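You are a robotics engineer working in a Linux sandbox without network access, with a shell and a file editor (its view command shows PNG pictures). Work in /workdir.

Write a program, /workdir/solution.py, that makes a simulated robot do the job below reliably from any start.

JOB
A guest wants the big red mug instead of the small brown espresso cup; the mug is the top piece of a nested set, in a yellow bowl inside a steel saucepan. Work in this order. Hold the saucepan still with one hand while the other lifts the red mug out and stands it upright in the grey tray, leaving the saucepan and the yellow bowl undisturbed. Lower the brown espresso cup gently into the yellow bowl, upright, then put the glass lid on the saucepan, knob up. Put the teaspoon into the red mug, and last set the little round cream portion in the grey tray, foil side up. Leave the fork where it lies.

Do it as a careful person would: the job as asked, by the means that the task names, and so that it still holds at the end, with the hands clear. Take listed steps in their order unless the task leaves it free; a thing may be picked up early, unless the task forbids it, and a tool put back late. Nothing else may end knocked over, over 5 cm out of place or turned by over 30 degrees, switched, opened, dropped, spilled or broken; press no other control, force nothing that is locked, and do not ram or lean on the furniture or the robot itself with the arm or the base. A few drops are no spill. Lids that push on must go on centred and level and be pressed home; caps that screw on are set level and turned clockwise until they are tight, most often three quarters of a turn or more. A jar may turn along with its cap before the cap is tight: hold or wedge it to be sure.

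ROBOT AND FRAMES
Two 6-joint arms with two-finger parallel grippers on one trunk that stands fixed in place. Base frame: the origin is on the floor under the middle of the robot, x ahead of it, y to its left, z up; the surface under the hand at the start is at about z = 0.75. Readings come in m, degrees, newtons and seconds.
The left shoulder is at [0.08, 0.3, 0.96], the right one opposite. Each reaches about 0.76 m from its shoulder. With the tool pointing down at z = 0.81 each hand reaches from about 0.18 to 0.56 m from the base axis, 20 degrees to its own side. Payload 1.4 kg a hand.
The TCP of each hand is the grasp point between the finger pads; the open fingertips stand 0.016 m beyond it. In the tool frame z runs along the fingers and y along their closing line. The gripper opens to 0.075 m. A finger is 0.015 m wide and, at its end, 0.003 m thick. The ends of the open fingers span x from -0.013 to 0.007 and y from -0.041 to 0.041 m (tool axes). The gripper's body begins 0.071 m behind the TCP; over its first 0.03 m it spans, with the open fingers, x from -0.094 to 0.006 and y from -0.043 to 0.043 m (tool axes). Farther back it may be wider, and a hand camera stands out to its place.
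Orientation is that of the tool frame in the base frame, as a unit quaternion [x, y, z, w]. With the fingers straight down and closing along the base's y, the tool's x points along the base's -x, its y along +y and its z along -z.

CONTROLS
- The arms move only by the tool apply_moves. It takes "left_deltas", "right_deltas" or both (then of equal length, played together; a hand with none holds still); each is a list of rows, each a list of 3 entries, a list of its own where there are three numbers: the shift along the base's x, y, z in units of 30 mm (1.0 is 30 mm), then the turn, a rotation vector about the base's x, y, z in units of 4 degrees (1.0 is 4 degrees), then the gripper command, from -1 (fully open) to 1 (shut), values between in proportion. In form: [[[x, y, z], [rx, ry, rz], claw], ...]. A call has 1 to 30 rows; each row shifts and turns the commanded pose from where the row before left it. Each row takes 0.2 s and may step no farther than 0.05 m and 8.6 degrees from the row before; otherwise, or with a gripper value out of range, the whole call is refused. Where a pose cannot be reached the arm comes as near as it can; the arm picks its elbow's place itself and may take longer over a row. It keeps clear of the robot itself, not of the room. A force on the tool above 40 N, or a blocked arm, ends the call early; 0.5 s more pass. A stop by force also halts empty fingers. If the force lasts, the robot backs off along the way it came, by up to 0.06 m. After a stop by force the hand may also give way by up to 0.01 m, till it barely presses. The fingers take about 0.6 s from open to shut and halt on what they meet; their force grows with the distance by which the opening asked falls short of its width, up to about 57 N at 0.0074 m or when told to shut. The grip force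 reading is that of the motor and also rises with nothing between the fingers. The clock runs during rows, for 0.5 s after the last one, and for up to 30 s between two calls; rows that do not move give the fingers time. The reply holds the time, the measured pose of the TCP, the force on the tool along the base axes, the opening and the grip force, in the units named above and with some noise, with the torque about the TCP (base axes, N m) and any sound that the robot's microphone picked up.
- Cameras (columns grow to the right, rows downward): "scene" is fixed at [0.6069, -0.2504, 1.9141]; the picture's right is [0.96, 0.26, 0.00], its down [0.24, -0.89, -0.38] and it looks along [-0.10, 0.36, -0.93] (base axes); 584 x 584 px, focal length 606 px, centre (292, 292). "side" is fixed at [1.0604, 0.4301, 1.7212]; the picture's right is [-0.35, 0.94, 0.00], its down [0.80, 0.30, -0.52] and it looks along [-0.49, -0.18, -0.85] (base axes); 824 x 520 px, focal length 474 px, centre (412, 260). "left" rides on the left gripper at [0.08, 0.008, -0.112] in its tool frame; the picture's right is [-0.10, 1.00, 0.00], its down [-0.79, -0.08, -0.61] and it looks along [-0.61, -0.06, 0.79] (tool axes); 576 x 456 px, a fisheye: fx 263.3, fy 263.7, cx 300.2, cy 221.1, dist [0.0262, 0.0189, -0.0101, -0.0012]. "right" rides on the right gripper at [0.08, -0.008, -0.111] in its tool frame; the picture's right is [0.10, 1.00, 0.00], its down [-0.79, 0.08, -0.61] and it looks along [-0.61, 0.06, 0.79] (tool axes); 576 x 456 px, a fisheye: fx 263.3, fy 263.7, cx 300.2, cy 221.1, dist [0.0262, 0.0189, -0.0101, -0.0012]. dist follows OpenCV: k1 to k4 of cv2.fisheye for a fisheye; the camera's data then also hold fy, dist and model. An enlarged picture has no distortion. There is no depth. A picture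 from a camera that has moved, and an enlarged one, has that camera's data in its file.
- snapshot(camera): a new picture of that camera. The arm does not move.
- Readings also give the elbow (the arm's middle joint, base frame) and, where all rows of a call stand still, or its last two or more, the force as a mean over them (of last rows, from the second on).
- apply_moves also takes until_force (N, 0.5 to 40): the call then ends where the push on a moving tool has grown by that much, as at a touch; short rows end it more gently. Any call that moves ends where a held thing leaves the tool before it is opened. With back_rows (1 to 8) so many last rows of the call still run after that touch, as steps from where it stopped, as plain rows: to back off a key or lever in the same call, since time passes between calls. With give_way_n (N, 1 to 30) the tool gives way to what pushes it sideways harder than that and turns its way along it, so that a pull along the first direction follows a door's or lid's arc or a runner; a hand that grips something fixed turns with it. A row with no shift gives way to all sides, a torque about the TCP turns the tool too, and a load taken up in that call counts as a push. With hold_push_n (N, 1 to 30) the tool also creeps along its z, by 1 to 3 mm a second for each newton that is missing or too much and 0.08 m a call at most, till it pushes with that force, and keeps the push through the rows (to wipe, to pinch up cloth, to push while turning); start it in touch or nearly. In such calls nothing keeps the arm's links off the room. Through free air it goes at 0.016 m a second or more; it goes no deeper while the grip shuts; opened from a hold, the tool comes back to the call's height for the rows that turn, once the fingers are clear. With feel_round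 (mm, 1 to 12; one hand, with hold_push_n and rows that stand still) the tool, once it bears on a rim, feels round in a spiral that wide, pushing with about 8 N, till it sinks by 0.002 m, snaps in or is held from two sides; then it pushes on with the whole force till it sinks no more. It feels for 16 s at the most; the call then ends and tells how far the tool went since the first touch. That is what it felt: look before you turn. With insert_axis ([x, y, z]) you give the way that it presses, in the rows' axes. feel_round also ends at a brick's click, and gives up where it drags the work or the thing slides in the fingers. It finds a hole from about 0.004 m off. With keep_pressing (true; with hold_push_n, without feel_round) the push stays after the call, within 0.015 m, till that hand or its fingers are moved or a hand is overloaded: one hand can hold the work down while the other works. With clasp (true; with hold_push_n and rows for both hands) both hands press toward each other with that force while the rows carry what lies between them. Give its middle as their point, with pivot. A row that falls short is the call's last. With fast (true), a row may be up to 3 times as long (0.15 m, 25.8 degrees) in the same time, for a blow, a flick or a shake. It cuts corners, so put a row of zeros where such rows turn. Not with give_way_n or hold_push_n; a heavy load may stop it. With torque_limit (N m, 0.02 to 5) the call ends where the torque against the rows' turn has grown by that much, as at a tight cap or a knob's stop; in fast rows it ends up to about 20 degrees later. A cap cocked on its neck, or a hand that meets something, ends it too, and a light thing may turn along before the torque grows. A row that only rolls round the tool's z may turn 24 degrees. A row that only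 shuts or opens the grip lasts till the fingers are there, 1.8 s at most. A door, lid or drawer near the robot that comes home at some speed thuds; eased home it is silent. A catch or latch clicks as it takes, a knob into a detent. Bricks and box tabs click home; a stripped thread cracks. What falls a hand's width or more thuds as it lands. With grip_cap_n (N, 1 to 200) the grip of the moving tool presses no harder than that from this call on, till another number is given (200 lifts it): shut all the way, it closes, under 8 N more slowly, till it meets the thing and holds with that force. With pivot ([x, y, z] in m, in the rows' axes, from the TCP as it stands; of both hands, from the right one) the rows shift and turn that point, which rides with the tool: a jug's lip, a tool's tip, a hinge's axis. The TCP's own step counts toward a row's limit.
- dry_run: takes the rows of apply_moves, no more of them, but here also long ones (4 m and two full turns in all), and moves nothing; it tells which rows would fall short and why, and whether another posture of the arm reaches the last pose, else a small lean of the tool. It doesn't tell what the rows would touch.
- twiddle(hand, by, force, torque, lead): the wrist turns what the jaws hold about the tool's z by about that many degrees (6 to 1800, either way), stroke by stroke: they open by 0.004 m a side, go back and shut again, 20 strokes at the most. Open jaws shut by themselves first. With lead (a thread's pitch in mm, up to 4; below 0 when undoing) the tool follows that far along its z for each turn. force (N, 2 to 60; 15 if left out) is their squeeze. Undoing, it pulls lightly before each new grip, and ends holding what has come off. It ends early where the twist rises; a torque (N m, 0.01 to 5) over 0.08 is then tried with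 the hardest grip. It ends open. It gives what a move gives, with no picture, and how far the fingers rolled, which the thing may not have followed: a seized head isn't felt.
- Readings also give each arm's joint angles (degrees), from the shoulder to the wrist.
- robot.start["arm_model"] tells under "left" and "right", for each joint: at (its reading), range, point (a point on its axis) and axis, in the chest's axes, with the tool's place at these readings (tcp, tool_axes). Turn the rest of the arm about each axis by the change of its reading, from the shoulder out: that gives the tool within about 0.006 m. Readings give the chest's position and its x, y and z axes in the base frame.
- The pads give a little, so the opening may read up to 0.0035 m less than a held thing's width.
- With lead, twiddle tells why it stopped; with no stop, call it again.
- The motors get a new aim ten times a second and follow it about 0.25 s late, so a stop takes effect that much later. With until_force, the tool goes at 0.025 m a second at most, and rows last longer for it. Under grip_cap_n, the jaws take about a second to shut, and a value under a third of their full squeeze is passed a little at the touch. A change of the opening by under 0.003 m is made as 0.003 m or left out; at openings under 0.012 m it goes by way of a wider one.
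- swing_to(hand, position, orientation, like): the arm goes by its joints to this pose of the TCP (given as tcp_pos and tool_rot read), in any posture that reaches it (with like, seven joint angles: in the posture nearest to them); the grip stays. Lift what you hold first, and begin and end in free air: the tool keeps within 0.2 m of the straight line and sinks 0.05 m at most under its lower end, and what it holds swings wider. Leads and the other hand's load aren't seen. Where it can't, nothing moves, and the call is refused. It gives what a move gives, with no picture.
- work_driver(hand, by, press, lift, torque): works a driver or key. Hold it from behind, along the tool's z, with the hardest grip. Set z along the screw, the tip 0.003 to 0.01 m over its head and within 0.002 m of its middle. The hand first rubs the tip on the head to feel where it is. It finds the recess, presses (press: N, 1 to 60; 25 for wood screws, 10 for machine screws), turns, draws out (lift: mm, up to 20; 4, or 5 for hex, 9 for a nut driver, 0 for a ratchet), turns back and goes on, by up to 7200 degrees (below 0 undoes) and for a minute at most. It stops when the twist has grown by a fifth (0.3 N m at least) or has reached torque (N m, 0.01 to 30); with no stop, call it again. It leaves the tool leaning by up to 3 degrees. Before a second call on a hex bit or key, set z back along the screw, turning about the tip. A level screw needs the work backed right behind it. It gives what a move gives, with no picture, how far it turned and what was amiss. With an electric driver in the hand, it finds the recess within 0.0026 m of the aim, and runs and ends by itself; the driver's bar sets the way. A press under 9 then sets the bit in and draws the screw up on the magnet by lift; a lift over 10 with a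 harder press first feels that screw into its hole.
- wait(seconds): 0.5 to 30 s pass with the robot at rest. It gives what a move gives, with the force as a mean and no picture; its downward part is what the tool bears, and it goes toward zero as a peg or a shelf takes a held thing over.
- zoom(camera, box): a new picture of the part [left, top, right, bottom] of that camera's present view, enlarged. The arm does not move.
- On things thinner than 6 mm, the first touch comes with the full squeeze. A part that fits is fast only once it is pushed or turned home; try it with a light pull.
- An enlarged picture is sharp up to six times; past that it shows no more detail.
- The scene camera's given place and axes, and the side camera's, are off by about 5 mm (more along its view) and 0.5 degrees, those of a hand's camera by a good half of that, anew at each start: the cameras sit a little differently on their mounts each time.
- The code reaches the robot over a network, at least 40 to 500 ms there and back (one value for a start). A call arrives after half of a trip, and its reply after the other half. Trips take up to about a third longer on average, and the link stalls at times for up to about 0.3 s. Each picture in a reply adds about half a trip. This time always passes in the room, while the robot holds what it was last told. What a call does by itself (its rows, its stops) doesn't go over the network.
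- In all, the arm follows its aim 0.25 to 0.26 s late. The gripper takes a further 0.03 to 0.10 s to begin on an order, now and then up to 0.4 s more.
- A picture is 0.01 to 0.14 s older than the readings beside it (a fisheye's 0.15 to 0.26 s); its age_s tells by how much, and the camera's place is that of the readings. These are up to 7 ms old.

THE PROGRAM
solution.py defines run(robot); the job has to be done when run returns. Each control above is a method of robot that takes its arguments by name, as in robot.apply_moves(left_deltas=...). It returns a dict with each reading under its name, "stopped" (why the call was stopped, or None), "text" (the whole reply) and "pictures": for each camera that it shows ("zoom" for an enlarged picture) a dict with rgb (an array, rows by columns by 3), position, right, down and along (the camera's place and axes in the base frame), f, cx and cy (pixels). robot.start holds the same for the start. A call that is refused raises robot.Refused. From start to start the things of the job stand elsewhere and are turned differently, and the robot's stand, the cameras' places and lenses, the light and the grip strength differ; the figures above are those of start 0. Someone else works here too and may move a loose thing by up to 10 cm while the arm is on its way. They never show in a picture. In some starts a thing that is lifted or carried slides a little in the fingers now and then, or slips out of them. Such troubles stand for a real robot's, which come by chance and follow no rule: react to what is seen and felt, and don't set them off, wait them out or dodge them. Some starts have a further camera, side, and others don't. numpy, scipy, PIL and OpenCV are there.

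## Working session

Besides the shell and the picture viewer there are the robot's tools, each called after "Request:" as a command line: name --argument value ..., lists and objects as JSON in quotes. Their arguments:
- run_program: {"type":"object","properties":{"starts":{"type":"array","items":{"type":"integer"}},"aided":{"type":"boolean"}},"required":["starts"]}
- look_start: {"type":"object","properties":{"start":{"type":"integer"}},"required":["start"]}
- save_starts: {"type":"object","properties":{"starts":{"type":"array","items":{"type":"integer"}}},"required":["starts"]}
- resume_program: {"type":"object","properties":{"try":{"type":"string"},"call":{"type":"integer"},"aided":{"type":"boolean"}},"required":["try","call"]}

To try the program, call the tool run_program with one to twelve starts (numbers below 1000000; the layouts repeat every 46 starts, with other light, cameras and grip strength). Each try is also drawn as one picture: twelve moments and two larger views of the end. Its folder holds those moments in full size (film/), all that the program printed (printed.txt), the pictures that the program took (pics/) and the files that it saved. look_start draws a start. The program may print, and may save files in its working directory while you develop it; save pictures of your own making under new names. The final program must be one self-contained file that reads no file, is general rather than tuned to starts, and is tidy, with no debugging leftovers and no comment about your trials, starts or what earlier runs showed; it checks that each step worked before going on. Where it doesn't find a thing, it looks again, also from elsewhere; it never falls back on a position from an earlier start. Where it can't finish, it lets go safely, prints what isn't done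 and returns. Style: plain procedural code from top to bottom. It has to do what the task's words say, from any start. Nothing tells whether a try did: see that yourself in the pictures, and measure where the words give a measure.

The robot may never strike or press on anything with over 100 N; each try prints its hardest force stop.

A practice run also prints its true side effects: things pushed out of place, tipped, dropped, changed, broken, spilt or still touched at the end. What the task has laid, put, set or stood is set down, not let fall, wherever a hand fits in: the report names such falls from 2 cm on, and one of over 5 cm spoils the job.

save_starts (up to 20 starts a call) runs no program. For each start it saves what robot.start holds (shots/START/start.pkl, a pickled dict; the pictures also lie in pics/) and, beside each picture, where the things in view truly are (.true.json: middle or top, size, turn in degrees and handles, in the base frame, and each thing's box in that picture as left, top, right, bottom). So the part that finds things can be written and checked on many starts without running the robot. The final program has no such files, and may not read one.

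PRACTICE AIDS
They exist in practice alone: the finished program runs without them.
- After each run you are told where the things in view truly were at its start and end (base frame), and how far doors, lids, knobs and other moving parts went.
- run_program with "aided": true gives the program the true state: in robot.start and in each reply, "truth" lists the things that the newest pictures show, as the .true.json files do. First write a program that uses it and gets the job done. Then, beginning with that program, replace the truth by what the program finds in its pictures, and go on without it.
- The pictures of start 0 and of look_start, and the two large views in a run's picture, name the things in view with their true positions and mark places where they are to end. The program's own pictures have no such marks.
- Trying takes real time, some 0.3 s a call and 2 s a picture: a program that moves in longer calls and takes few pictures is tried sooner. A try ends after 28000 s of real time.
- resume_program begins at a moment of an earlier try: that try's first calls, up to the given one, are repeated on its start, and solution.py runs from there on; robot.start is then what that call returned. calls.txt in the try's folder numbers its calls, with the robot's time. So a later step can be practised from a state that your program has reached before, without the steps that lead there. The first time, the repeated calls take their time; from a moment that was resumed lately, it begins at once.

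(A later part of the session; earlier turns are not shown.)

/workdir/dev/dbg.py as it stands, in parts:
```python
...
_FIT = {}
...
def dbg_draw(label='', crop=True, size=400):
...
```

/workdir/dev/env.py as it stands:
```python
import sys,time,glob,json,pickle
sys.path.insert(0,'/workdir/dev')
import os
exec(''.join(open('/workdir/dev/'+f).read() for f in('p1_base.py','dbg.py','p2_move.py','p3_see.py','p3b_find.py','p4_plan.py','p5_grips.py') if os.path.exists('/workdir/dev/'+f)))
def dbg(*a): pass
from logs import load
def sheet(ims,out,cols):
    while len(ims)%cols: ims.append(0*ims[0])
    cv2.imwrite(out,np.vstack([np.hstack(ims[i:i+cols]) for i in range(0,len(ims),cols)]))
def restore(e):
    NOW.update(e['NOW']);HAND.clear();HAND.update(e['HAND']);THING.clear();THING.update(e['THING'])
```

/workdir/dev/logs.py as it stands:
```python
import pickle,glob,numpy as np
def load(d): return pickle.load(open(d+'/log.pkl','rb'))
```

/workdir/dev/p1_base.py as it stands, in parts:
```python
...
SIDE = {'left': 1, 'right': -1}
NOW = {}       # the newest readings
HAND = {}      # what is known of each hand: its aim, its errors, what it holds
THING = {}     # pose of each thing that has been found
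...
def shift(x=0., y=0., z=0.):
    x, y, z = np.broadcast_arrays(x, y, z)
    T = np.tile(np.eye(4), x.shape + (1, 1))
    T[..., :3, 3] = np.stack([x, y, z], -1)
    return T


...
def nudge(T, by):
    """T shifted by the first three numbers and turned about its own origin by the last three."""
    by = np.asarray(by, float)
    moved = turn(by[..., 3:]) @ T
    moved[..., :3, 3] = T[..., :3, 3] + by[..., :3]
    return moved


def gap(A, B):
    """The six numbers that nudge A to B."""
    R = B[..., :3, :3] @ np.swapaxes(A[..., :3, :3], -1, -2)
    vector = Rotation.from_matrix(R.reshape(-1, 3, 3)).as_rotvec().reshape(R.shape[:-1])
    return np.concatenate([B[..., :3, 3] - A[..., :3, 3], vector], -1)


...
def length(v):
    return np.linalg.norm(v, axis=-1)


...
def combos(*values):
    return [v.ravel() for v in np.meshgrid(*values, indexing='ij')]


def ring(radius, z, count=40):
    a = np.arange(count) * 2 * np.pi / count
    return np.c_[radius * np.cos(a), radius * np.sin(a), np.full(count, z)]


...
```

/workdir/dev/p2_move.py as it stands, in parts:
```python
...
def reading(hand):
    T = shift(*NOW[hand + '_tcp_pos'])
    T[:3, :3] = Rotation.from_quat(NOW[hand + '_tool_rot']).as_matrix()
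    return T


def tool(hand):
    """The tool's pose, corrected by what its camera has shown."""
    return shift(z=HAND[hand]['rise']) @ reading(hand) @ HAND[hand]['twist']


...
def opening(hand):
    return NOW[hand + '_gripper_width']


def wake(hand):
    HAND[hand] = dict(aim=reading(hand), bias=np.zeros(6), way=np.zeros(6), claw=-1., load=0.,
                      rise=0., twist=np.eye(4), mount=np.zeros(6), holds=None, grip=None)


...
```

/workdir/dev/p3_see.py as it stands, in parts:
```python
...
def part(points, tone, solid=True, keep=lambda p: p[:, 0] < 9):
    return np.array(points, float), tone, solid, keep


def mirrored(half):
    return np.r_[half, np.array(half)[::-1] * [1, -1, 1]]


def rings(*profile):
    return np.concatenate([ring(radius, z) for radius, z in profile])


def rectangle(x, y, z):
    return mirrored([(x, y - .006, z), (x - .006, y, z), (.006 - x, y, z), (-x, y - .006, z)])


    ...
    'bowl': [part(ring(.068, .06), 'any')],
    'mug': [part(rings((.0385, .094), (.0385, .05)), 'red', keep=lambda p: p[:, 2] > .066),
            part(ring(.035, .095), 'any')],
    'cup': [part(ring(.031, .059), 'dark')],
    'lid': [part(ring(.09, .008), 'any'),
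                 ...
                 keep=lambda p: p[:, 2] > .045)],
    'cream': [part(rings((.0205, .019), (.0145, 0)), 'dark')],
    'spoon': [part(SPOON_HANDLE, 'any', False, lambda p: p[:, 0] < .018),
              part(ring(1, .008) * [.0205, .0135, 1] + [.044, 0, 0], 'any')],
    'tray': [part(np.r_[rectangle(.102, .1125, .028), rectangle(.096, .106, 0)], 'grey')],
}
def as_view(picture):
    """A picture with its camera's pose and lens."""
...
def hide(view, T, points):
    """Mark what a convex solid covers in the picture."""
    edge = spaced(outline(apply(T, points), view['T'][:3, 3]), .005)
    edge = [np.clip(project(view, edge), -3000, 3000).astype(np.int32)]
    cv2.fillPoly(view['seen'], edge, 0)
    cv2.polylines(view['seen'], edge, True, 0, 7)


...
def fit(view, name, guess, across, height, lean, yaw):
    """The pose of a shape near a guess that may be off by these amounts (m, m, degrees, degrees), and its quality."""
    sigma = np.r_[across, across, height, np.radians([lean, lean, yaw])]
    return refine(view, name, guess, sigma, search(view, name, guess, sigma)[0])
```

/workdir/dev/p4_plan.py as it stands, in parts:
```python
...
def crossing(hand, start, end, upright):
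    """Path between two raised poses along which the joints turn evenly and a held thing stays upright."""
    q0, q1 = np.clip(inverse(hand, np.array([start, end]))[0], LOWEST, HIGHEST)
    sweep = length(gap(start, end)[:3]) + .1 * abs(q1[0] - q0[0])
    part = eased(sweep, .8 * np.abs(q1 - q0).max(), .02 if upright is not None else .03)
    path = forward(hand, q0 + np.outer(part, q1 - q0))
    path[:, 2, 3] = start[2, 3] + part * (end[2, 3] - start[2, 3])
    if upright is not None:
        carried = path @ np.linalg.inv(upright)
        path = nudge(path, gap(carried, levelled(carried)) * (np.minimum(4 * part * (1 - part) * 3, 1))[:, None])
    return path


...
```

View /workdir/dev/g1.png

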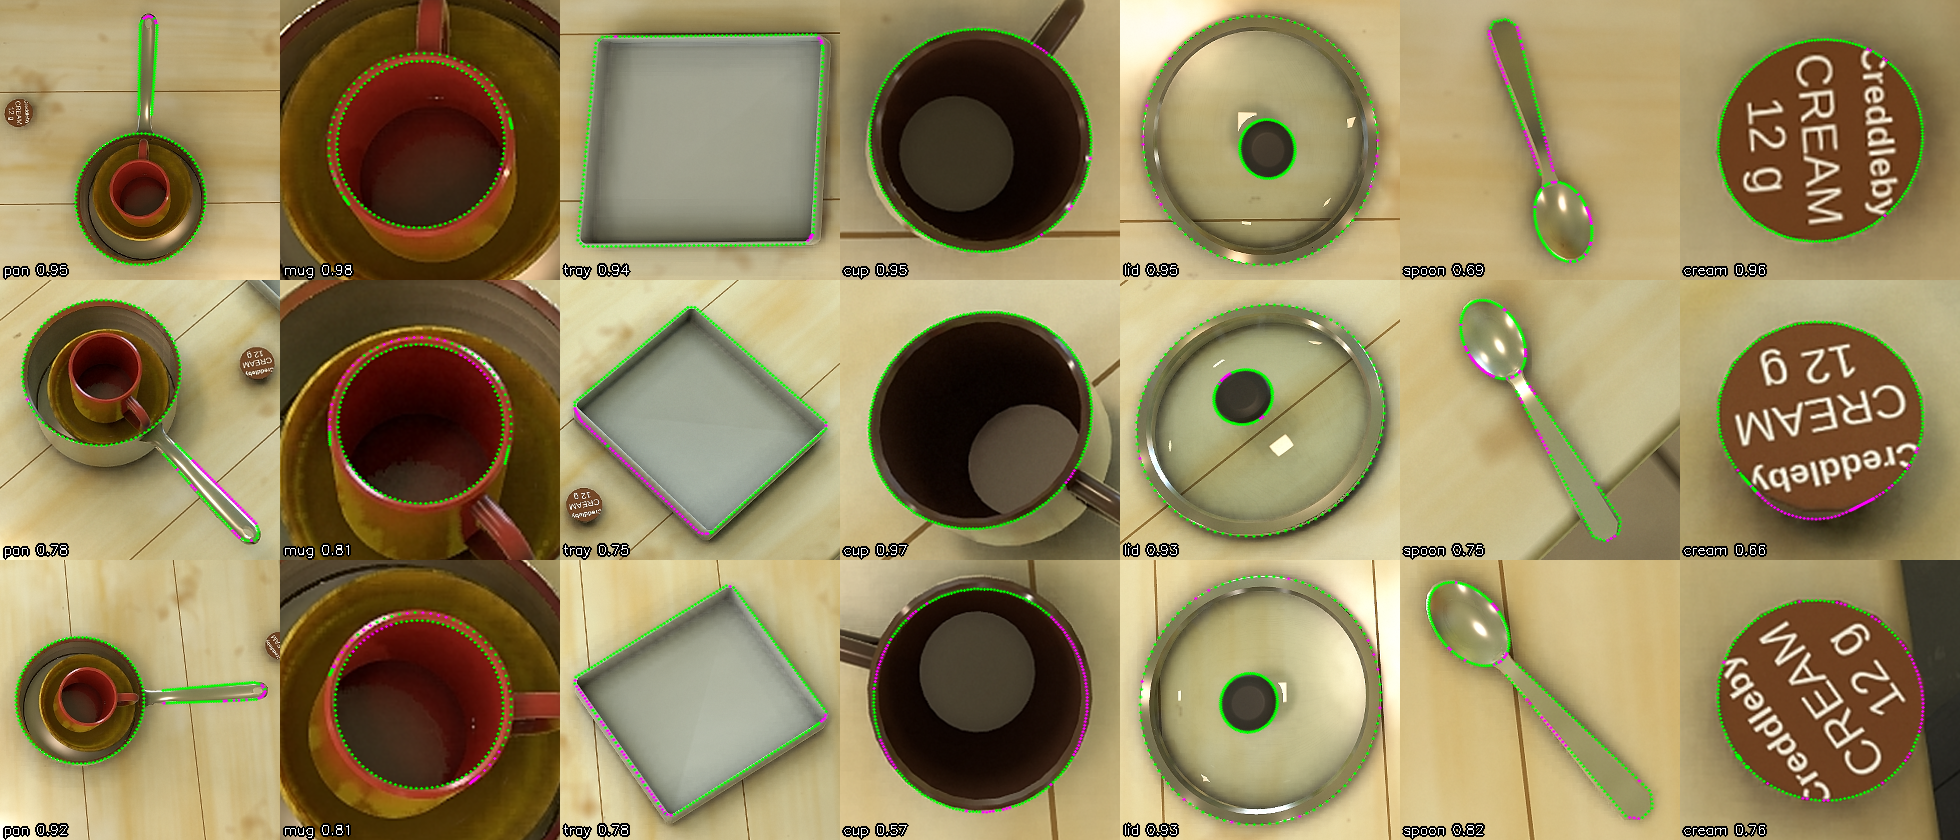

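```bash
cd /workdir; python3 - <<'E'
s=open('dev/p3_see.py').read()
s=s.replace("""[part(rings((.0385, .094), (.0385, .05)), 'red', keep=lambda p: p[:, 2] > .066),
            part(ring(.035, .095), 'any')]""","""[part(rings((.0396, .094), (.0396, .05)), 'red', keep=lambda p: p[:, 2] > .066),
            part(ring(.0358, .095), 'any')]""")
s=s.replace("[part(ring(.031, .059), 'dark')]","[part(ring(.032, .0595), 'dark'), part(ring(.029, .06), 'dark')]")
s=s.replace("rings((.0205, .019), (.0145, 0))","rings((.0208, .019), (.0145, .001))")
s=s.replace("np.r_[rectangle(.102, .1125, .028), rectangle(.096, .106, 0)]","rectangle(.102, .1125, .028)")
open('dev/p3_see.py','w').write(s)
E
cat > dev/p3b_find.py <<'E'


# ---------------------------------------------------------------- looking with a hand's camera

BULK = {
    'mug': rings((.04, 0), (.04, .095)), 'cup': rings((.024, 0), (.032, .03), (.032, .06)),
    'lid': rings((.021, .03), (.021, .058)), 'cream': rings((.015, 0), (.021, .019)),
    'spoon': mirrored([(-.065, .008, .002), (.065, .014, .008)]),
}
HAS_YAW = ('pan', 'spoon', 'tray')


def hide_hand(view, T, width):
    """Mark what the fingers and the gripper's body cover."""
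    for side in (1, -1):
        finger = [(.004, 0, .016), (.004, .003, .016), (-.008, 0, .014), (-.09, 0, -.066), (.004, 0, -.07),
                  (.004, .026, -.05), (.004, .028, -.07)]
        hide(view, T, (np.array(finger) + [0, width / 2, 0]) * [1, side, 1])
    hide(view, T, np.c_[tuple(combos([-.09, .008], [-.06, .06], [-.062, -.1]))])
    hide(view, T, np.c_[tuple(combos([-.07, -.012], [-.035, .035], [-.1, -.2]))])


def hand_view(hand, picture, but=None):
    """A hand camera's picture, placed by the corrected tool pose, with the hand and what it holds masked."""
    view, h = as_view(picture), HAND[hand]
    view['T'] = tool(hand) @ h['mount'] @ np.linalg.inv(reading(hand)) @ view['T']
    view['seen'] = cv2.erode((cv2.blur(view['rgb'], (5, 5)).max(-1) > 6).astype(np.uint8), np.ones((13, 13)))
    if view['dist'] is None:
        view['seen'][:] = 1
    hide_hand(view, tool(hand), opening(hand))
    if h['holds'] in BULK and h['holds'] != but:
        hide(view, carried(hand), BULK[h['holds']])
    return view


def carried(hand):
    return tool(hand) @ np.linalg.inv(HAND[hand]['grip'])


def gauge_mount(hand, picture):
    """Find how the camera really sits, from the outline of the open fingers."""
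    found, quality = fit(as_view(picture), 'fingers', reading(hand), .003, .003, .3, .3)
    dbg('mount', hand, np.round(gap(reading(hand), found)[:3] * 1e3, 1), quality)  # DBG
    if quality > .6:
        HAND[hand]['mount'] = np.linalg.inv(found) @ reading(hand)
    return quality > .6


def adopt(hand, name, found):
    """Take a found pose: what does not fit the thing's known height and lean is the hand's own error."""
    h, T = HAND[hand], tool(hand)
    level = nudge(T, np.r_[0, 0, 0, np.cross(found[:3, 2], THING[name][:3, 2])])
    found = level @ np.linalg.inv(T) @ found
    rise = THING[name][2, 3] - found[2, 3]
    h['twist'] = h['twist'] @ np.linalg.inv(T) @ level
    h['rise'] += rise
    THING[name] = shift(z=rise) @ found
E
sed -i "s/mount=np.zeros(6)/mount=np.eye(4)/" dev/p2_move.py; sed -i "s/        carried = path @ np.linalg.inv(upright)/        thing = path @ np.linalg.inv(upright)/; s/gap(carried, levelled(carried))/gap(thing, levelled(thing))/" dev/p4_plan.py
cat > /tmp/t3.py <<'E'
exec(open('/workdir/dev/env.py').read())
from lib import loadpic
ims={}
for k,d in enumerate(sorted(glob.glob('runs/01[12]_*'))):
    L=[e for e in load(d) if e['kind']=='look'];mount={}
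    S=pickle.load(open('shots/%s/start.pkl'%d.split('start')[1],'rb'));NOW.update(S)
    for h in SIDE:
        wake(h);ok=gauge_mount(h,S['pictures'][h]);mount[h]=HAND[h]['mount'];print(d[-7:],'mount',h,ok,np.round(gap(np.eye(4),mount[h])[:3]*1e3,1),np.round(np.degrees(gap(np.eye(4),mount[h])[3:]),1),'%.2f'%_FIT['good'].mean())
        ims.setdefault('f',[]).append(dbg_draw(d[-2:],size=240))
    prev=None
    for e in L:
        h,n=e['hand'],e['name'];restore(e);HAND[h]['mount']=mount[h]
        first=prev is None or prev[0]!=n
        THING[n]=e['truth'][n]
        if not first: HAND[h].update(prev[1]);
        if not first and length(gap(prev[3],e['truth'][n])[:3])<.004: THING[n]=prev[2]
        G=THING[n]
        v=hand_view(h,e['pic'])
        T,q=fit(v,n,G,*((.014,.01,2.5) if first else (.004,.004,1.2)),(4 if first else 2) if n in HAS_YAW else 0)
        g=gap(G,T);m=_FIT['miss'][_FIT['good']>.3];adopt(h,n,T)
        print(d[-7:],n,'far ' if first else 'near','q %.2f'%q,np.round(g[:3]*1e3,1),np.round(np.degrees(g[3:]),1),'miss %.2f'%m.mean(),'rise %.1f'%(HAND[h]['rise']*1e3))
        ims.setdefault(n,[]).append(dbg_draw('%s %.2f'%(d[-2:],q),size=240))
        prev=n,{a:HAND[h][a] for a in('rise','twist')},THING[n],e['truth'][n]
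sheet(sum([ims[n] for n in('f','pan','cup','lid')],[]),'dev/g1.png',8)
sheet(sum([ims[n] for n in('spoon','mug','cream','tray')],[]),'dev/g2.png',8)
E
python3 /tmp/t3.py | sort -k2,2 -s | cut -c6-
```

```text
t0 cream far  q 0.86 [-7.4 -8.6 -0.9] [-0.5  0.7  0. ] miss 0.01 rise 0.8
t0 cream near q 0.92 [ 2.3  2.  -0.8] [-0.   1.1  0. ] miss -0.01 rise 1.6
t8 cream far  q 0.86 [ 7.  12.1  7.2] [-0.  -2.8  0. ] miss 0.01 rise -6.4
t8 cream near q 0.85 [-1.7  1.  -0.8] [ 0.3 -0.6  0. ] miss 0.09 rise -5.3
t1 cream far  q 0.90 [-0.9 10.   8. ] [ 2.  -0.6  0. ] miss -0.03 rise -6.7
t1 cream near q 0.83 [1.1 1.9 0.1] [ 0.4 -0.2  0. ] miss 0.05 rise -6.6
17 cream far  q 0.89 [ 6.  19.2  9.4] [ 1.1 -1.9 -0. ] miss 0.03 rise -8.4
17 cream near q 0.79 [-3.4 -0.  -1.5] [ 0.2 -0.8 -0. ] miss 0.07 rise -6.7
20 cream far  q 0.91 [-3.1 15.1  9.1] [ 2.  -1.3  0. ] miss 0.07 rise -8.0
20 cream near q 0.83 [-0.6 -0.1 -0.3] [ 0.4 -0.3 -0. ] miss 0.09 rise -7.6
26 cream far  q 0.73 [-1.2  3.   4. ] [ 0.1  0.7 -0. ] miss 0.06 rise -4.2
26 cream near q 0.70 [-0.1 -1.2 -1.6] [ 0.2 -0.1 -0. ] miss 0.02 rise -2.6
33 cream far  q 0.93 [-0.9  8.4  5.7] [-0.  -0.1 -0. ] miss 0.03 rise -5.7
33 cream near q 0.96 [-2.5 -0.6 -0.1] [ 0.1 -0.   0. ] miss 0.02 rise -5.6
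42 cream far  q 0.91 [ 7.  -5.8 -1.5] [ 0.2 -0.4  0. ] miss -0.02 rise 1.7
42 cream near q 0.81 [-2.7  3.9  1.9] [-0.3 -0.  -0. ] miss -0.04 rise -0.4
t0 cup far  q 0.70 [ 2.4  6.6 -0.4] [ 0.8 -0.5 -0. ] miss -0.11 rise 0.9
t0 cup near q 0.73 [ 0.2  0.2 -0.1] [0.6 0.2 0. ] miss -0.07 rise 1.1
t8 cup far  q 0.72 [-2.  -0.7  0.5] [-0.4  0.7 -0. ] miss -0.09 rise -0.7
t8 cup near q 0.75 [ 0.7 -2.5  0.4] [ 0.1 -0.  -0. ] miss -0.07 rise -1.1
t1 cup far  q 0.71 [6.5 3.3 2.3] [ 0.7 -1.7 -0. ] miss -0.12 rise -1.7
t1 cup near q 0.74 [ 2.   2.5 -0.5] [-0.4 -0.4 -0. ] miss -0.07 rise -1.9
17 cup far  q 0.72 [0.3 5.  2. ] [ 0.7 -0.4  0. ] miss -0.08 rise -1.7
17 cup near q 0.74 [0.3 1.7 0.5] [ 0.1  0.1 -0. ] miss 0.16 rise -2.2
20 cup far  q 0.64 [6.2 9.2 4. ] [ 0.6 -1.7  0. ] miss -0.08 rise -3.1
20 cup near q 0.68 [ 0.1 -1.9 -1. ] [ 0.2 -0.3  0. ] miss -0.14 rise -2.0
26 cup far  q 0.67 [8.9 3.9 3.6] [ 0.4 -2.7 -0. ] miss -0.05 rise -2.2
26 cup near q 0.70 [ 1.4 -2.6  0.7] [ 0.3 -0.5  0. ] miss -0.02 rise -2.8
33 cup far  q 0.67 [10.3 10.8  5. ] [ 1.2 -3.5 -0. ] miss -0.10 rise -3.2
33 cup near q 0.65 [ 0.9 -2.3  1.3] [ 0.4 -0.4 -0. ] miss -0.17 rise -4.4
42 cup far  q 0.70 [7.8 5.5 4.8] [ 0.4 -1.7 -0. ] miss -0.07 rise -4.0
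42 cup near q 0.61 [ 0.5 -2.4  0.3] [ 0.2 -0.5  0. ] miss -0.19 rise -4.2
t0 lid far  q 0.71 [ 8.2 -3.   2.7] [ 0.2 -2.4  0. ] miss 0.05 rise 0.6
t0 lid near q 0.64 [ 0.1  0.1 -0.6] [-1.6  1.1  0. ] miss -0.05 rise 0.5
t8 lid far  q 0.78 [ 3.7 -3.9  3.8] [-1.2 -1.9 -0. ] miss -0.06 rise -1.7
t8 lid near q 0.58 [-0.5 -2.2  2.3] [-1.   1.5 -0. ] miss 0.04 rise -4.7
t1 lid far  q 0.82 [ 4.4  5.1 15.4] [ 1.1 -4.3 -0. ] miss 0.11 rise -10.5
t1 lid near q 0.69 [0.  0.5 1.4] [ 0.1  1.  -0. ] miss -0.06 rise -12.3
17 lid far  q 0.96 [2.6 0.9 5.9] [ 0.8 -1.7  0. ] miss 0.06 rise -4.2
17 lid near q 0.82 [ 0.5  3.1 -0.1] [ 0.  -0.4  0. ] miss 0.11 rise -3.9
20 lid far  q 0.64 [ 4.4  3.1 14.6] [ 1.4 -1.5  0. ] miss -0.05 rise -12.4
20 lid near q 0.62 [ 1.3  4.6 -0.3] [ 0.8 -0.9  0. ] miss -0.07 rise -11.4
26 lid far  q 0.66 [ 2.2  4.7 11. ] [3.6 4.5 0. ] miss -0.10 rise -16.5
26 lid near q 0.46 [1.8 2.1 3.8] [0.4 0.7 0. ] miss 0.03 rise -20.8
33 lid far  q 0.56 [ 5.8  1.1 22.1] [ 0.4 -4.7  0. ] miss 0.06 rise -16.3
33 lid near q 0.70 [-0.5  1.5  1. ] [1.4 0.2 0. ] miss -0.15 rise -17.2
42 lid far  q 0.60 [ 3.4 -2.8 14.5] [-1.  -2.6  0. ] miss -0.08 rise -11.3
42 lid near q 0.76 [-0.2  0.5  1.9] [ 0.5 -0.9 -0. ] miss -0.04 rise -12.7
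t0 mount left True [ 2.3 -0.2 -2.2] [ 0.2 -0.  -0.2] 0.65
t0 mount right True [ 0.7  2.4 -0.6] [-0.1 -0.   0. ] 0.80
t8 mount left False [0. 0. 0.] [0. 0. 0.] 0.59
t8 mount right True [ 0.1 -6.   4.5] [-0.1  0.1  0.1] 0.74
t1 mount left True [ 3.8 -0.7 -4. ] [ 0.2 -0.  -0.1] 0.67
t1 mount right True [ 0.4 -1.3 -1.9] [-0.2 -0.   0.1] 0.77
17 mount left True [ 1.4 -2.3 -4.2] [ 0.5 -0.1 -0.2] 0.76
17 mount right True [-0.8 -1.3 -3.3] [-0.1  0.   0.1] 0.80
20 mount left False [0. 0. 0.] [0. 0. 0.] 0.58
20 mount right True [-2.   2.2  5.9] [-0.   0.1  0. ] 0.77
26 mount left True [ 1.  -1.9 -1. ] [ 0.2  0.  -0.1] 0.81
26 mount right True [-0.4  0.   1.9] [-0.2  0.   0.1] 0.79
33 mount left True [ 0.8 -1.9 -3.2] [ 0. -0. -0.] 0.64
33 mount right True [-0.9  3.4 -0.1] [-0.2  0.   0.1] 0.81
42 mount left True [ 3.4  1.5 -3.7] [ 0.1 -0.  -0. ] 0.80
42 mount right True [-2.  -0.6 -1.9] [-0.3  0.   0.2] 0.79
t0 mug far  q 0.86 [-3.9 -1.9 -8. ] [0.5 2.7 0. ] miss -0.04 rise 7.0
t0 mug near q 0.89 [-0.2 -0.8  0.9] [-0.3  0.3 -0. ] miss 0.01 rise 5.8
t8 mug far  q 0.88 [ 7.8 16.4 18.6] [ 1.6 -4.1  0. ] miss 0.02 rise -14.9
t8 mug near q 0.79 [ 0.1  1.5 -0.1] [ 0.6  0.3 -0. ] miss 0.05 rise -14.2
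t1 mug far  q 0.85 [-4.6  9.1 15.5] [ 1.8 -1.  -0. ] miss 0.05 rise -12.5
t1 mug near q 0.83 [ 4.2 -0.5 -0.2] [ 0.7  1.  -0. ] miss 0.05 rise -11.9
17 mug far  q 0.91 [-0.5 27.2 34.6] [ 5.9 -2.9 -0. ] miss 0.03 rise -24.5
17 mug near q 0.64 [-7.8  7.8 -1.7] [-2.3  1.2  0. ] miss -0.06 rise -25.2
20 mug far  q 0.90 [-5.  21.5 20.2] [ 5.1 -0.6  0. ] miss 0.06 rise -13.4
20 mug near q 0.82 [ 1.8 -0.4  1.2] [-0.5  0.3 -0. ] miss 0.01 rise -15.0
26 mug far  q 0.92 [0.7 5.4 6.4] [ 1.  -1.4  0. ] miss 0.02 rise -4.3
26 mug near q 0.82 [-0.5 -0.3  0.5] [-0.1  0.4 -0. ] miss 0.16 rise -4.8
33 mug far  q 0.89 [-2.2 14.2 14.6] [ 3.3 -1.1 -0. ] miss 0.04 rise -10.2
33 mug near q 0.81 [0.4 2.1 1. ] [-0.   0.1 -0. ] miss 0.06 rise -11.2
42 mug far  q 0.90 [ 5.  -5.6 -3.5] [-1.3  0.1  0. ] miss 0.01 rise 2.2
42 mug near q 0.83 [-1.1  1.3  0.1] [-0.6  0.3 -0. ] miss 0.02 rise 1.6
t0 pan far  q 0.78 [-1.9  4.3  7.4] [ 1.2 -0.8  0.6] miss -0.01 rise -4.0
t0 pan near q 0.91 [-0.3  1.8 -1.5] [-0.2  0.1  0.2] miss 0.09 rise -3.1
t8 pan far  q 0.85 [ 3.6  5.2 -0.2] [-0.1  1.   1.6] miss 0.15 rise -4.0
t8 pan near q 0.83 [-1.6  1.2  0.7] [0.3 0.1 0.3] miss 0.18 rise -5.0
t1 pan far  q 0.90 [ -5.1 -11.4  15.7] [-1.2 -0.8 -0.7] miss -0.01 rise -12.2
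t1 pan near q 0.90 [ 0.2  0.9 -0.8] [-0.2 -0.7  0.1] miss 0.06 rise -8.6
17 pan far  q 0.87 [-6.2 -1.7  9.1] [0.5 0.  0.1] miss -0.10 rise -9.3
17 pan near q 0.93 [ 0.9  1.8 -0.8] [-0.3 -0.5  0.2] miss 0.02 rise -6.5
20 pan far  q 0.83 [ 4.3 -7.6  2.6] [-0.4  0.7 -0.2] miss 0.07 rise -5.6
20 pan near q 0.87 [ 0.1  1.3 -0.9] [-0.4  0.1  0. ] miss 0.08 rise -4.8
26 pan far  q 0.81 [ -5.  -23.4  13.1] [-0.8 -0.9 -3.8] miss 0.04 rise -9.2
26 pan near q 0.95 [-0.   2.4 -1. ] [-0.1 -0.   0.2] miss 0.03 rise -8.1
33 pan far  q 0.90 [ -0.3 -18.   22.4] [-0.  -1.7 -1.5] miss -0.11 rise -15.3
33 pan near q 0.84 [ 1.3  4.2 -0.3] [-0.1 -1.   0.6] miss -0.11 rise -11.1
42 pan far  q 0.87 [ -0.2 -10.3  12.3] [-0.2 -0.7  0.2] miss -0.02 rise -9.2
42 pan near q 0.89 [-2.6  0.2  5.3] [-0.5 -1.   0. ] miss 0.00 rise -10.5
t0 spoon far  q 0.77 [-3.5  3.  -7.3] [2.7 0.1 0.8] miss -0.15 rise 5.2
t0 spoon near q 0.84 [-0.7  1.1  0.3] [0.8 0.  0.3] miss -0.10 rise 4.3
t8 spoon far  q 0.95 [ 0.   4.4 -7.3] [ 0.9 -1.7  2.1] miss -0.06 rise 9.0
t8 spoon near q 0.94 [ 1.7  6.2 -1. ] [-0.1  0.2  1.9] miss -0.04 rise 9.8
t1 spoon far  q 0.86 [ 4.7  8.7 -3.7] [ 3.2 -0.5 -0.7] miss -0.22 rise 1.6
t1 spoon near q 0.82 [-2.2  3.7  0.9] [ 0.7 -0.1  0.2] miss -0.25 rise 0.2
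17 spoon far  q 0.89 [-2.2  2.7  1. ] [ 0.1 -0.7  0.3] miss -0.04 rise -0.9
17 spoon near q 0.88 [ 1.   0.4 -0.1] [ 0.1 -0.  -0.7] miss -0.19 rise -0.8
20 spoon far  q 0.83 [-2.3 18.  -1.7] [ 2.3  0.6 -1. ] miss -0.20 rise 0.5
20 spoon near q 0.73 [-1.8  0.5 -0.1] [0.7 0.2 0.2] miss -0.27 rise 0.2
26 spoon far  q 0.93 [ 3.6  1.7 -8.1] [-1.2 -2.7 -3.8] miss -0.05 rise 10.6
26 spoon near q 0.87 [ 2.4 -3.9  0.4] [-0.2 -0.6 -0.4] miss -0.09 rise 10.7
33 spoon far  q 0.93 [ -3.4   7.6 -11.2] [ 1.3 -1.1 -0.9] miss -0.15 rise 11.3
33 spoon near q 0.84 [-0.8 -1.1  1. ] [ 0.  -0.  -0.3] miss -0.19 rise 10.4
42 spoon far  q 0.85 [ 5.2  5.6 -6. ] [-1.1 -2.1  0.9] miss -0.07 rise 7.9
42 spoon near q 0.93 [ 1.  -2.6 -0.7] [-0.3 -0.4 -0.6] miss -0.27 rise 9.0
t0 tray far  q 0.89 [-4.1 -2.9 -8.4] [-0.2  2.5 -0.7] miss 0.01 rise 8.3
t8 tray far  q 0.92 [13.4 -3.8  9.6] [-2.3 -4.2  1.2] miss 0.04 rise -9.1
t1 tray far  q 0.98 [4.8 3.6 5.9] [ 1.1 -1.5  1.2] miss 0.03 rise -5.8
17 tray far  q 0.91 [ 9.2 13.1 16.6] [ 2.7 -4.  -4.2] miss 0.02 rise -15.8
20 tray far  q 0.93 [ 3.  13.9  9. ] [ 3.2 -1.5 -2.2] miss -0.00 rise -8.5
26 tray far  q 0.93 [6.7 1.5 2.5] [ 0.4 -1.2  0.9] miss 0.02 rise -2.4
33 tray far  q 0.92 [2.6 7.  6.9] [ 1.3 -1.3  0.2] miss 0.05 rise -6.8
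42 tray far  q 0.95 [-1.  -6.7 -7.3] [-2.5  1.8 -0.9] miss -0.01 rise 7.4
```

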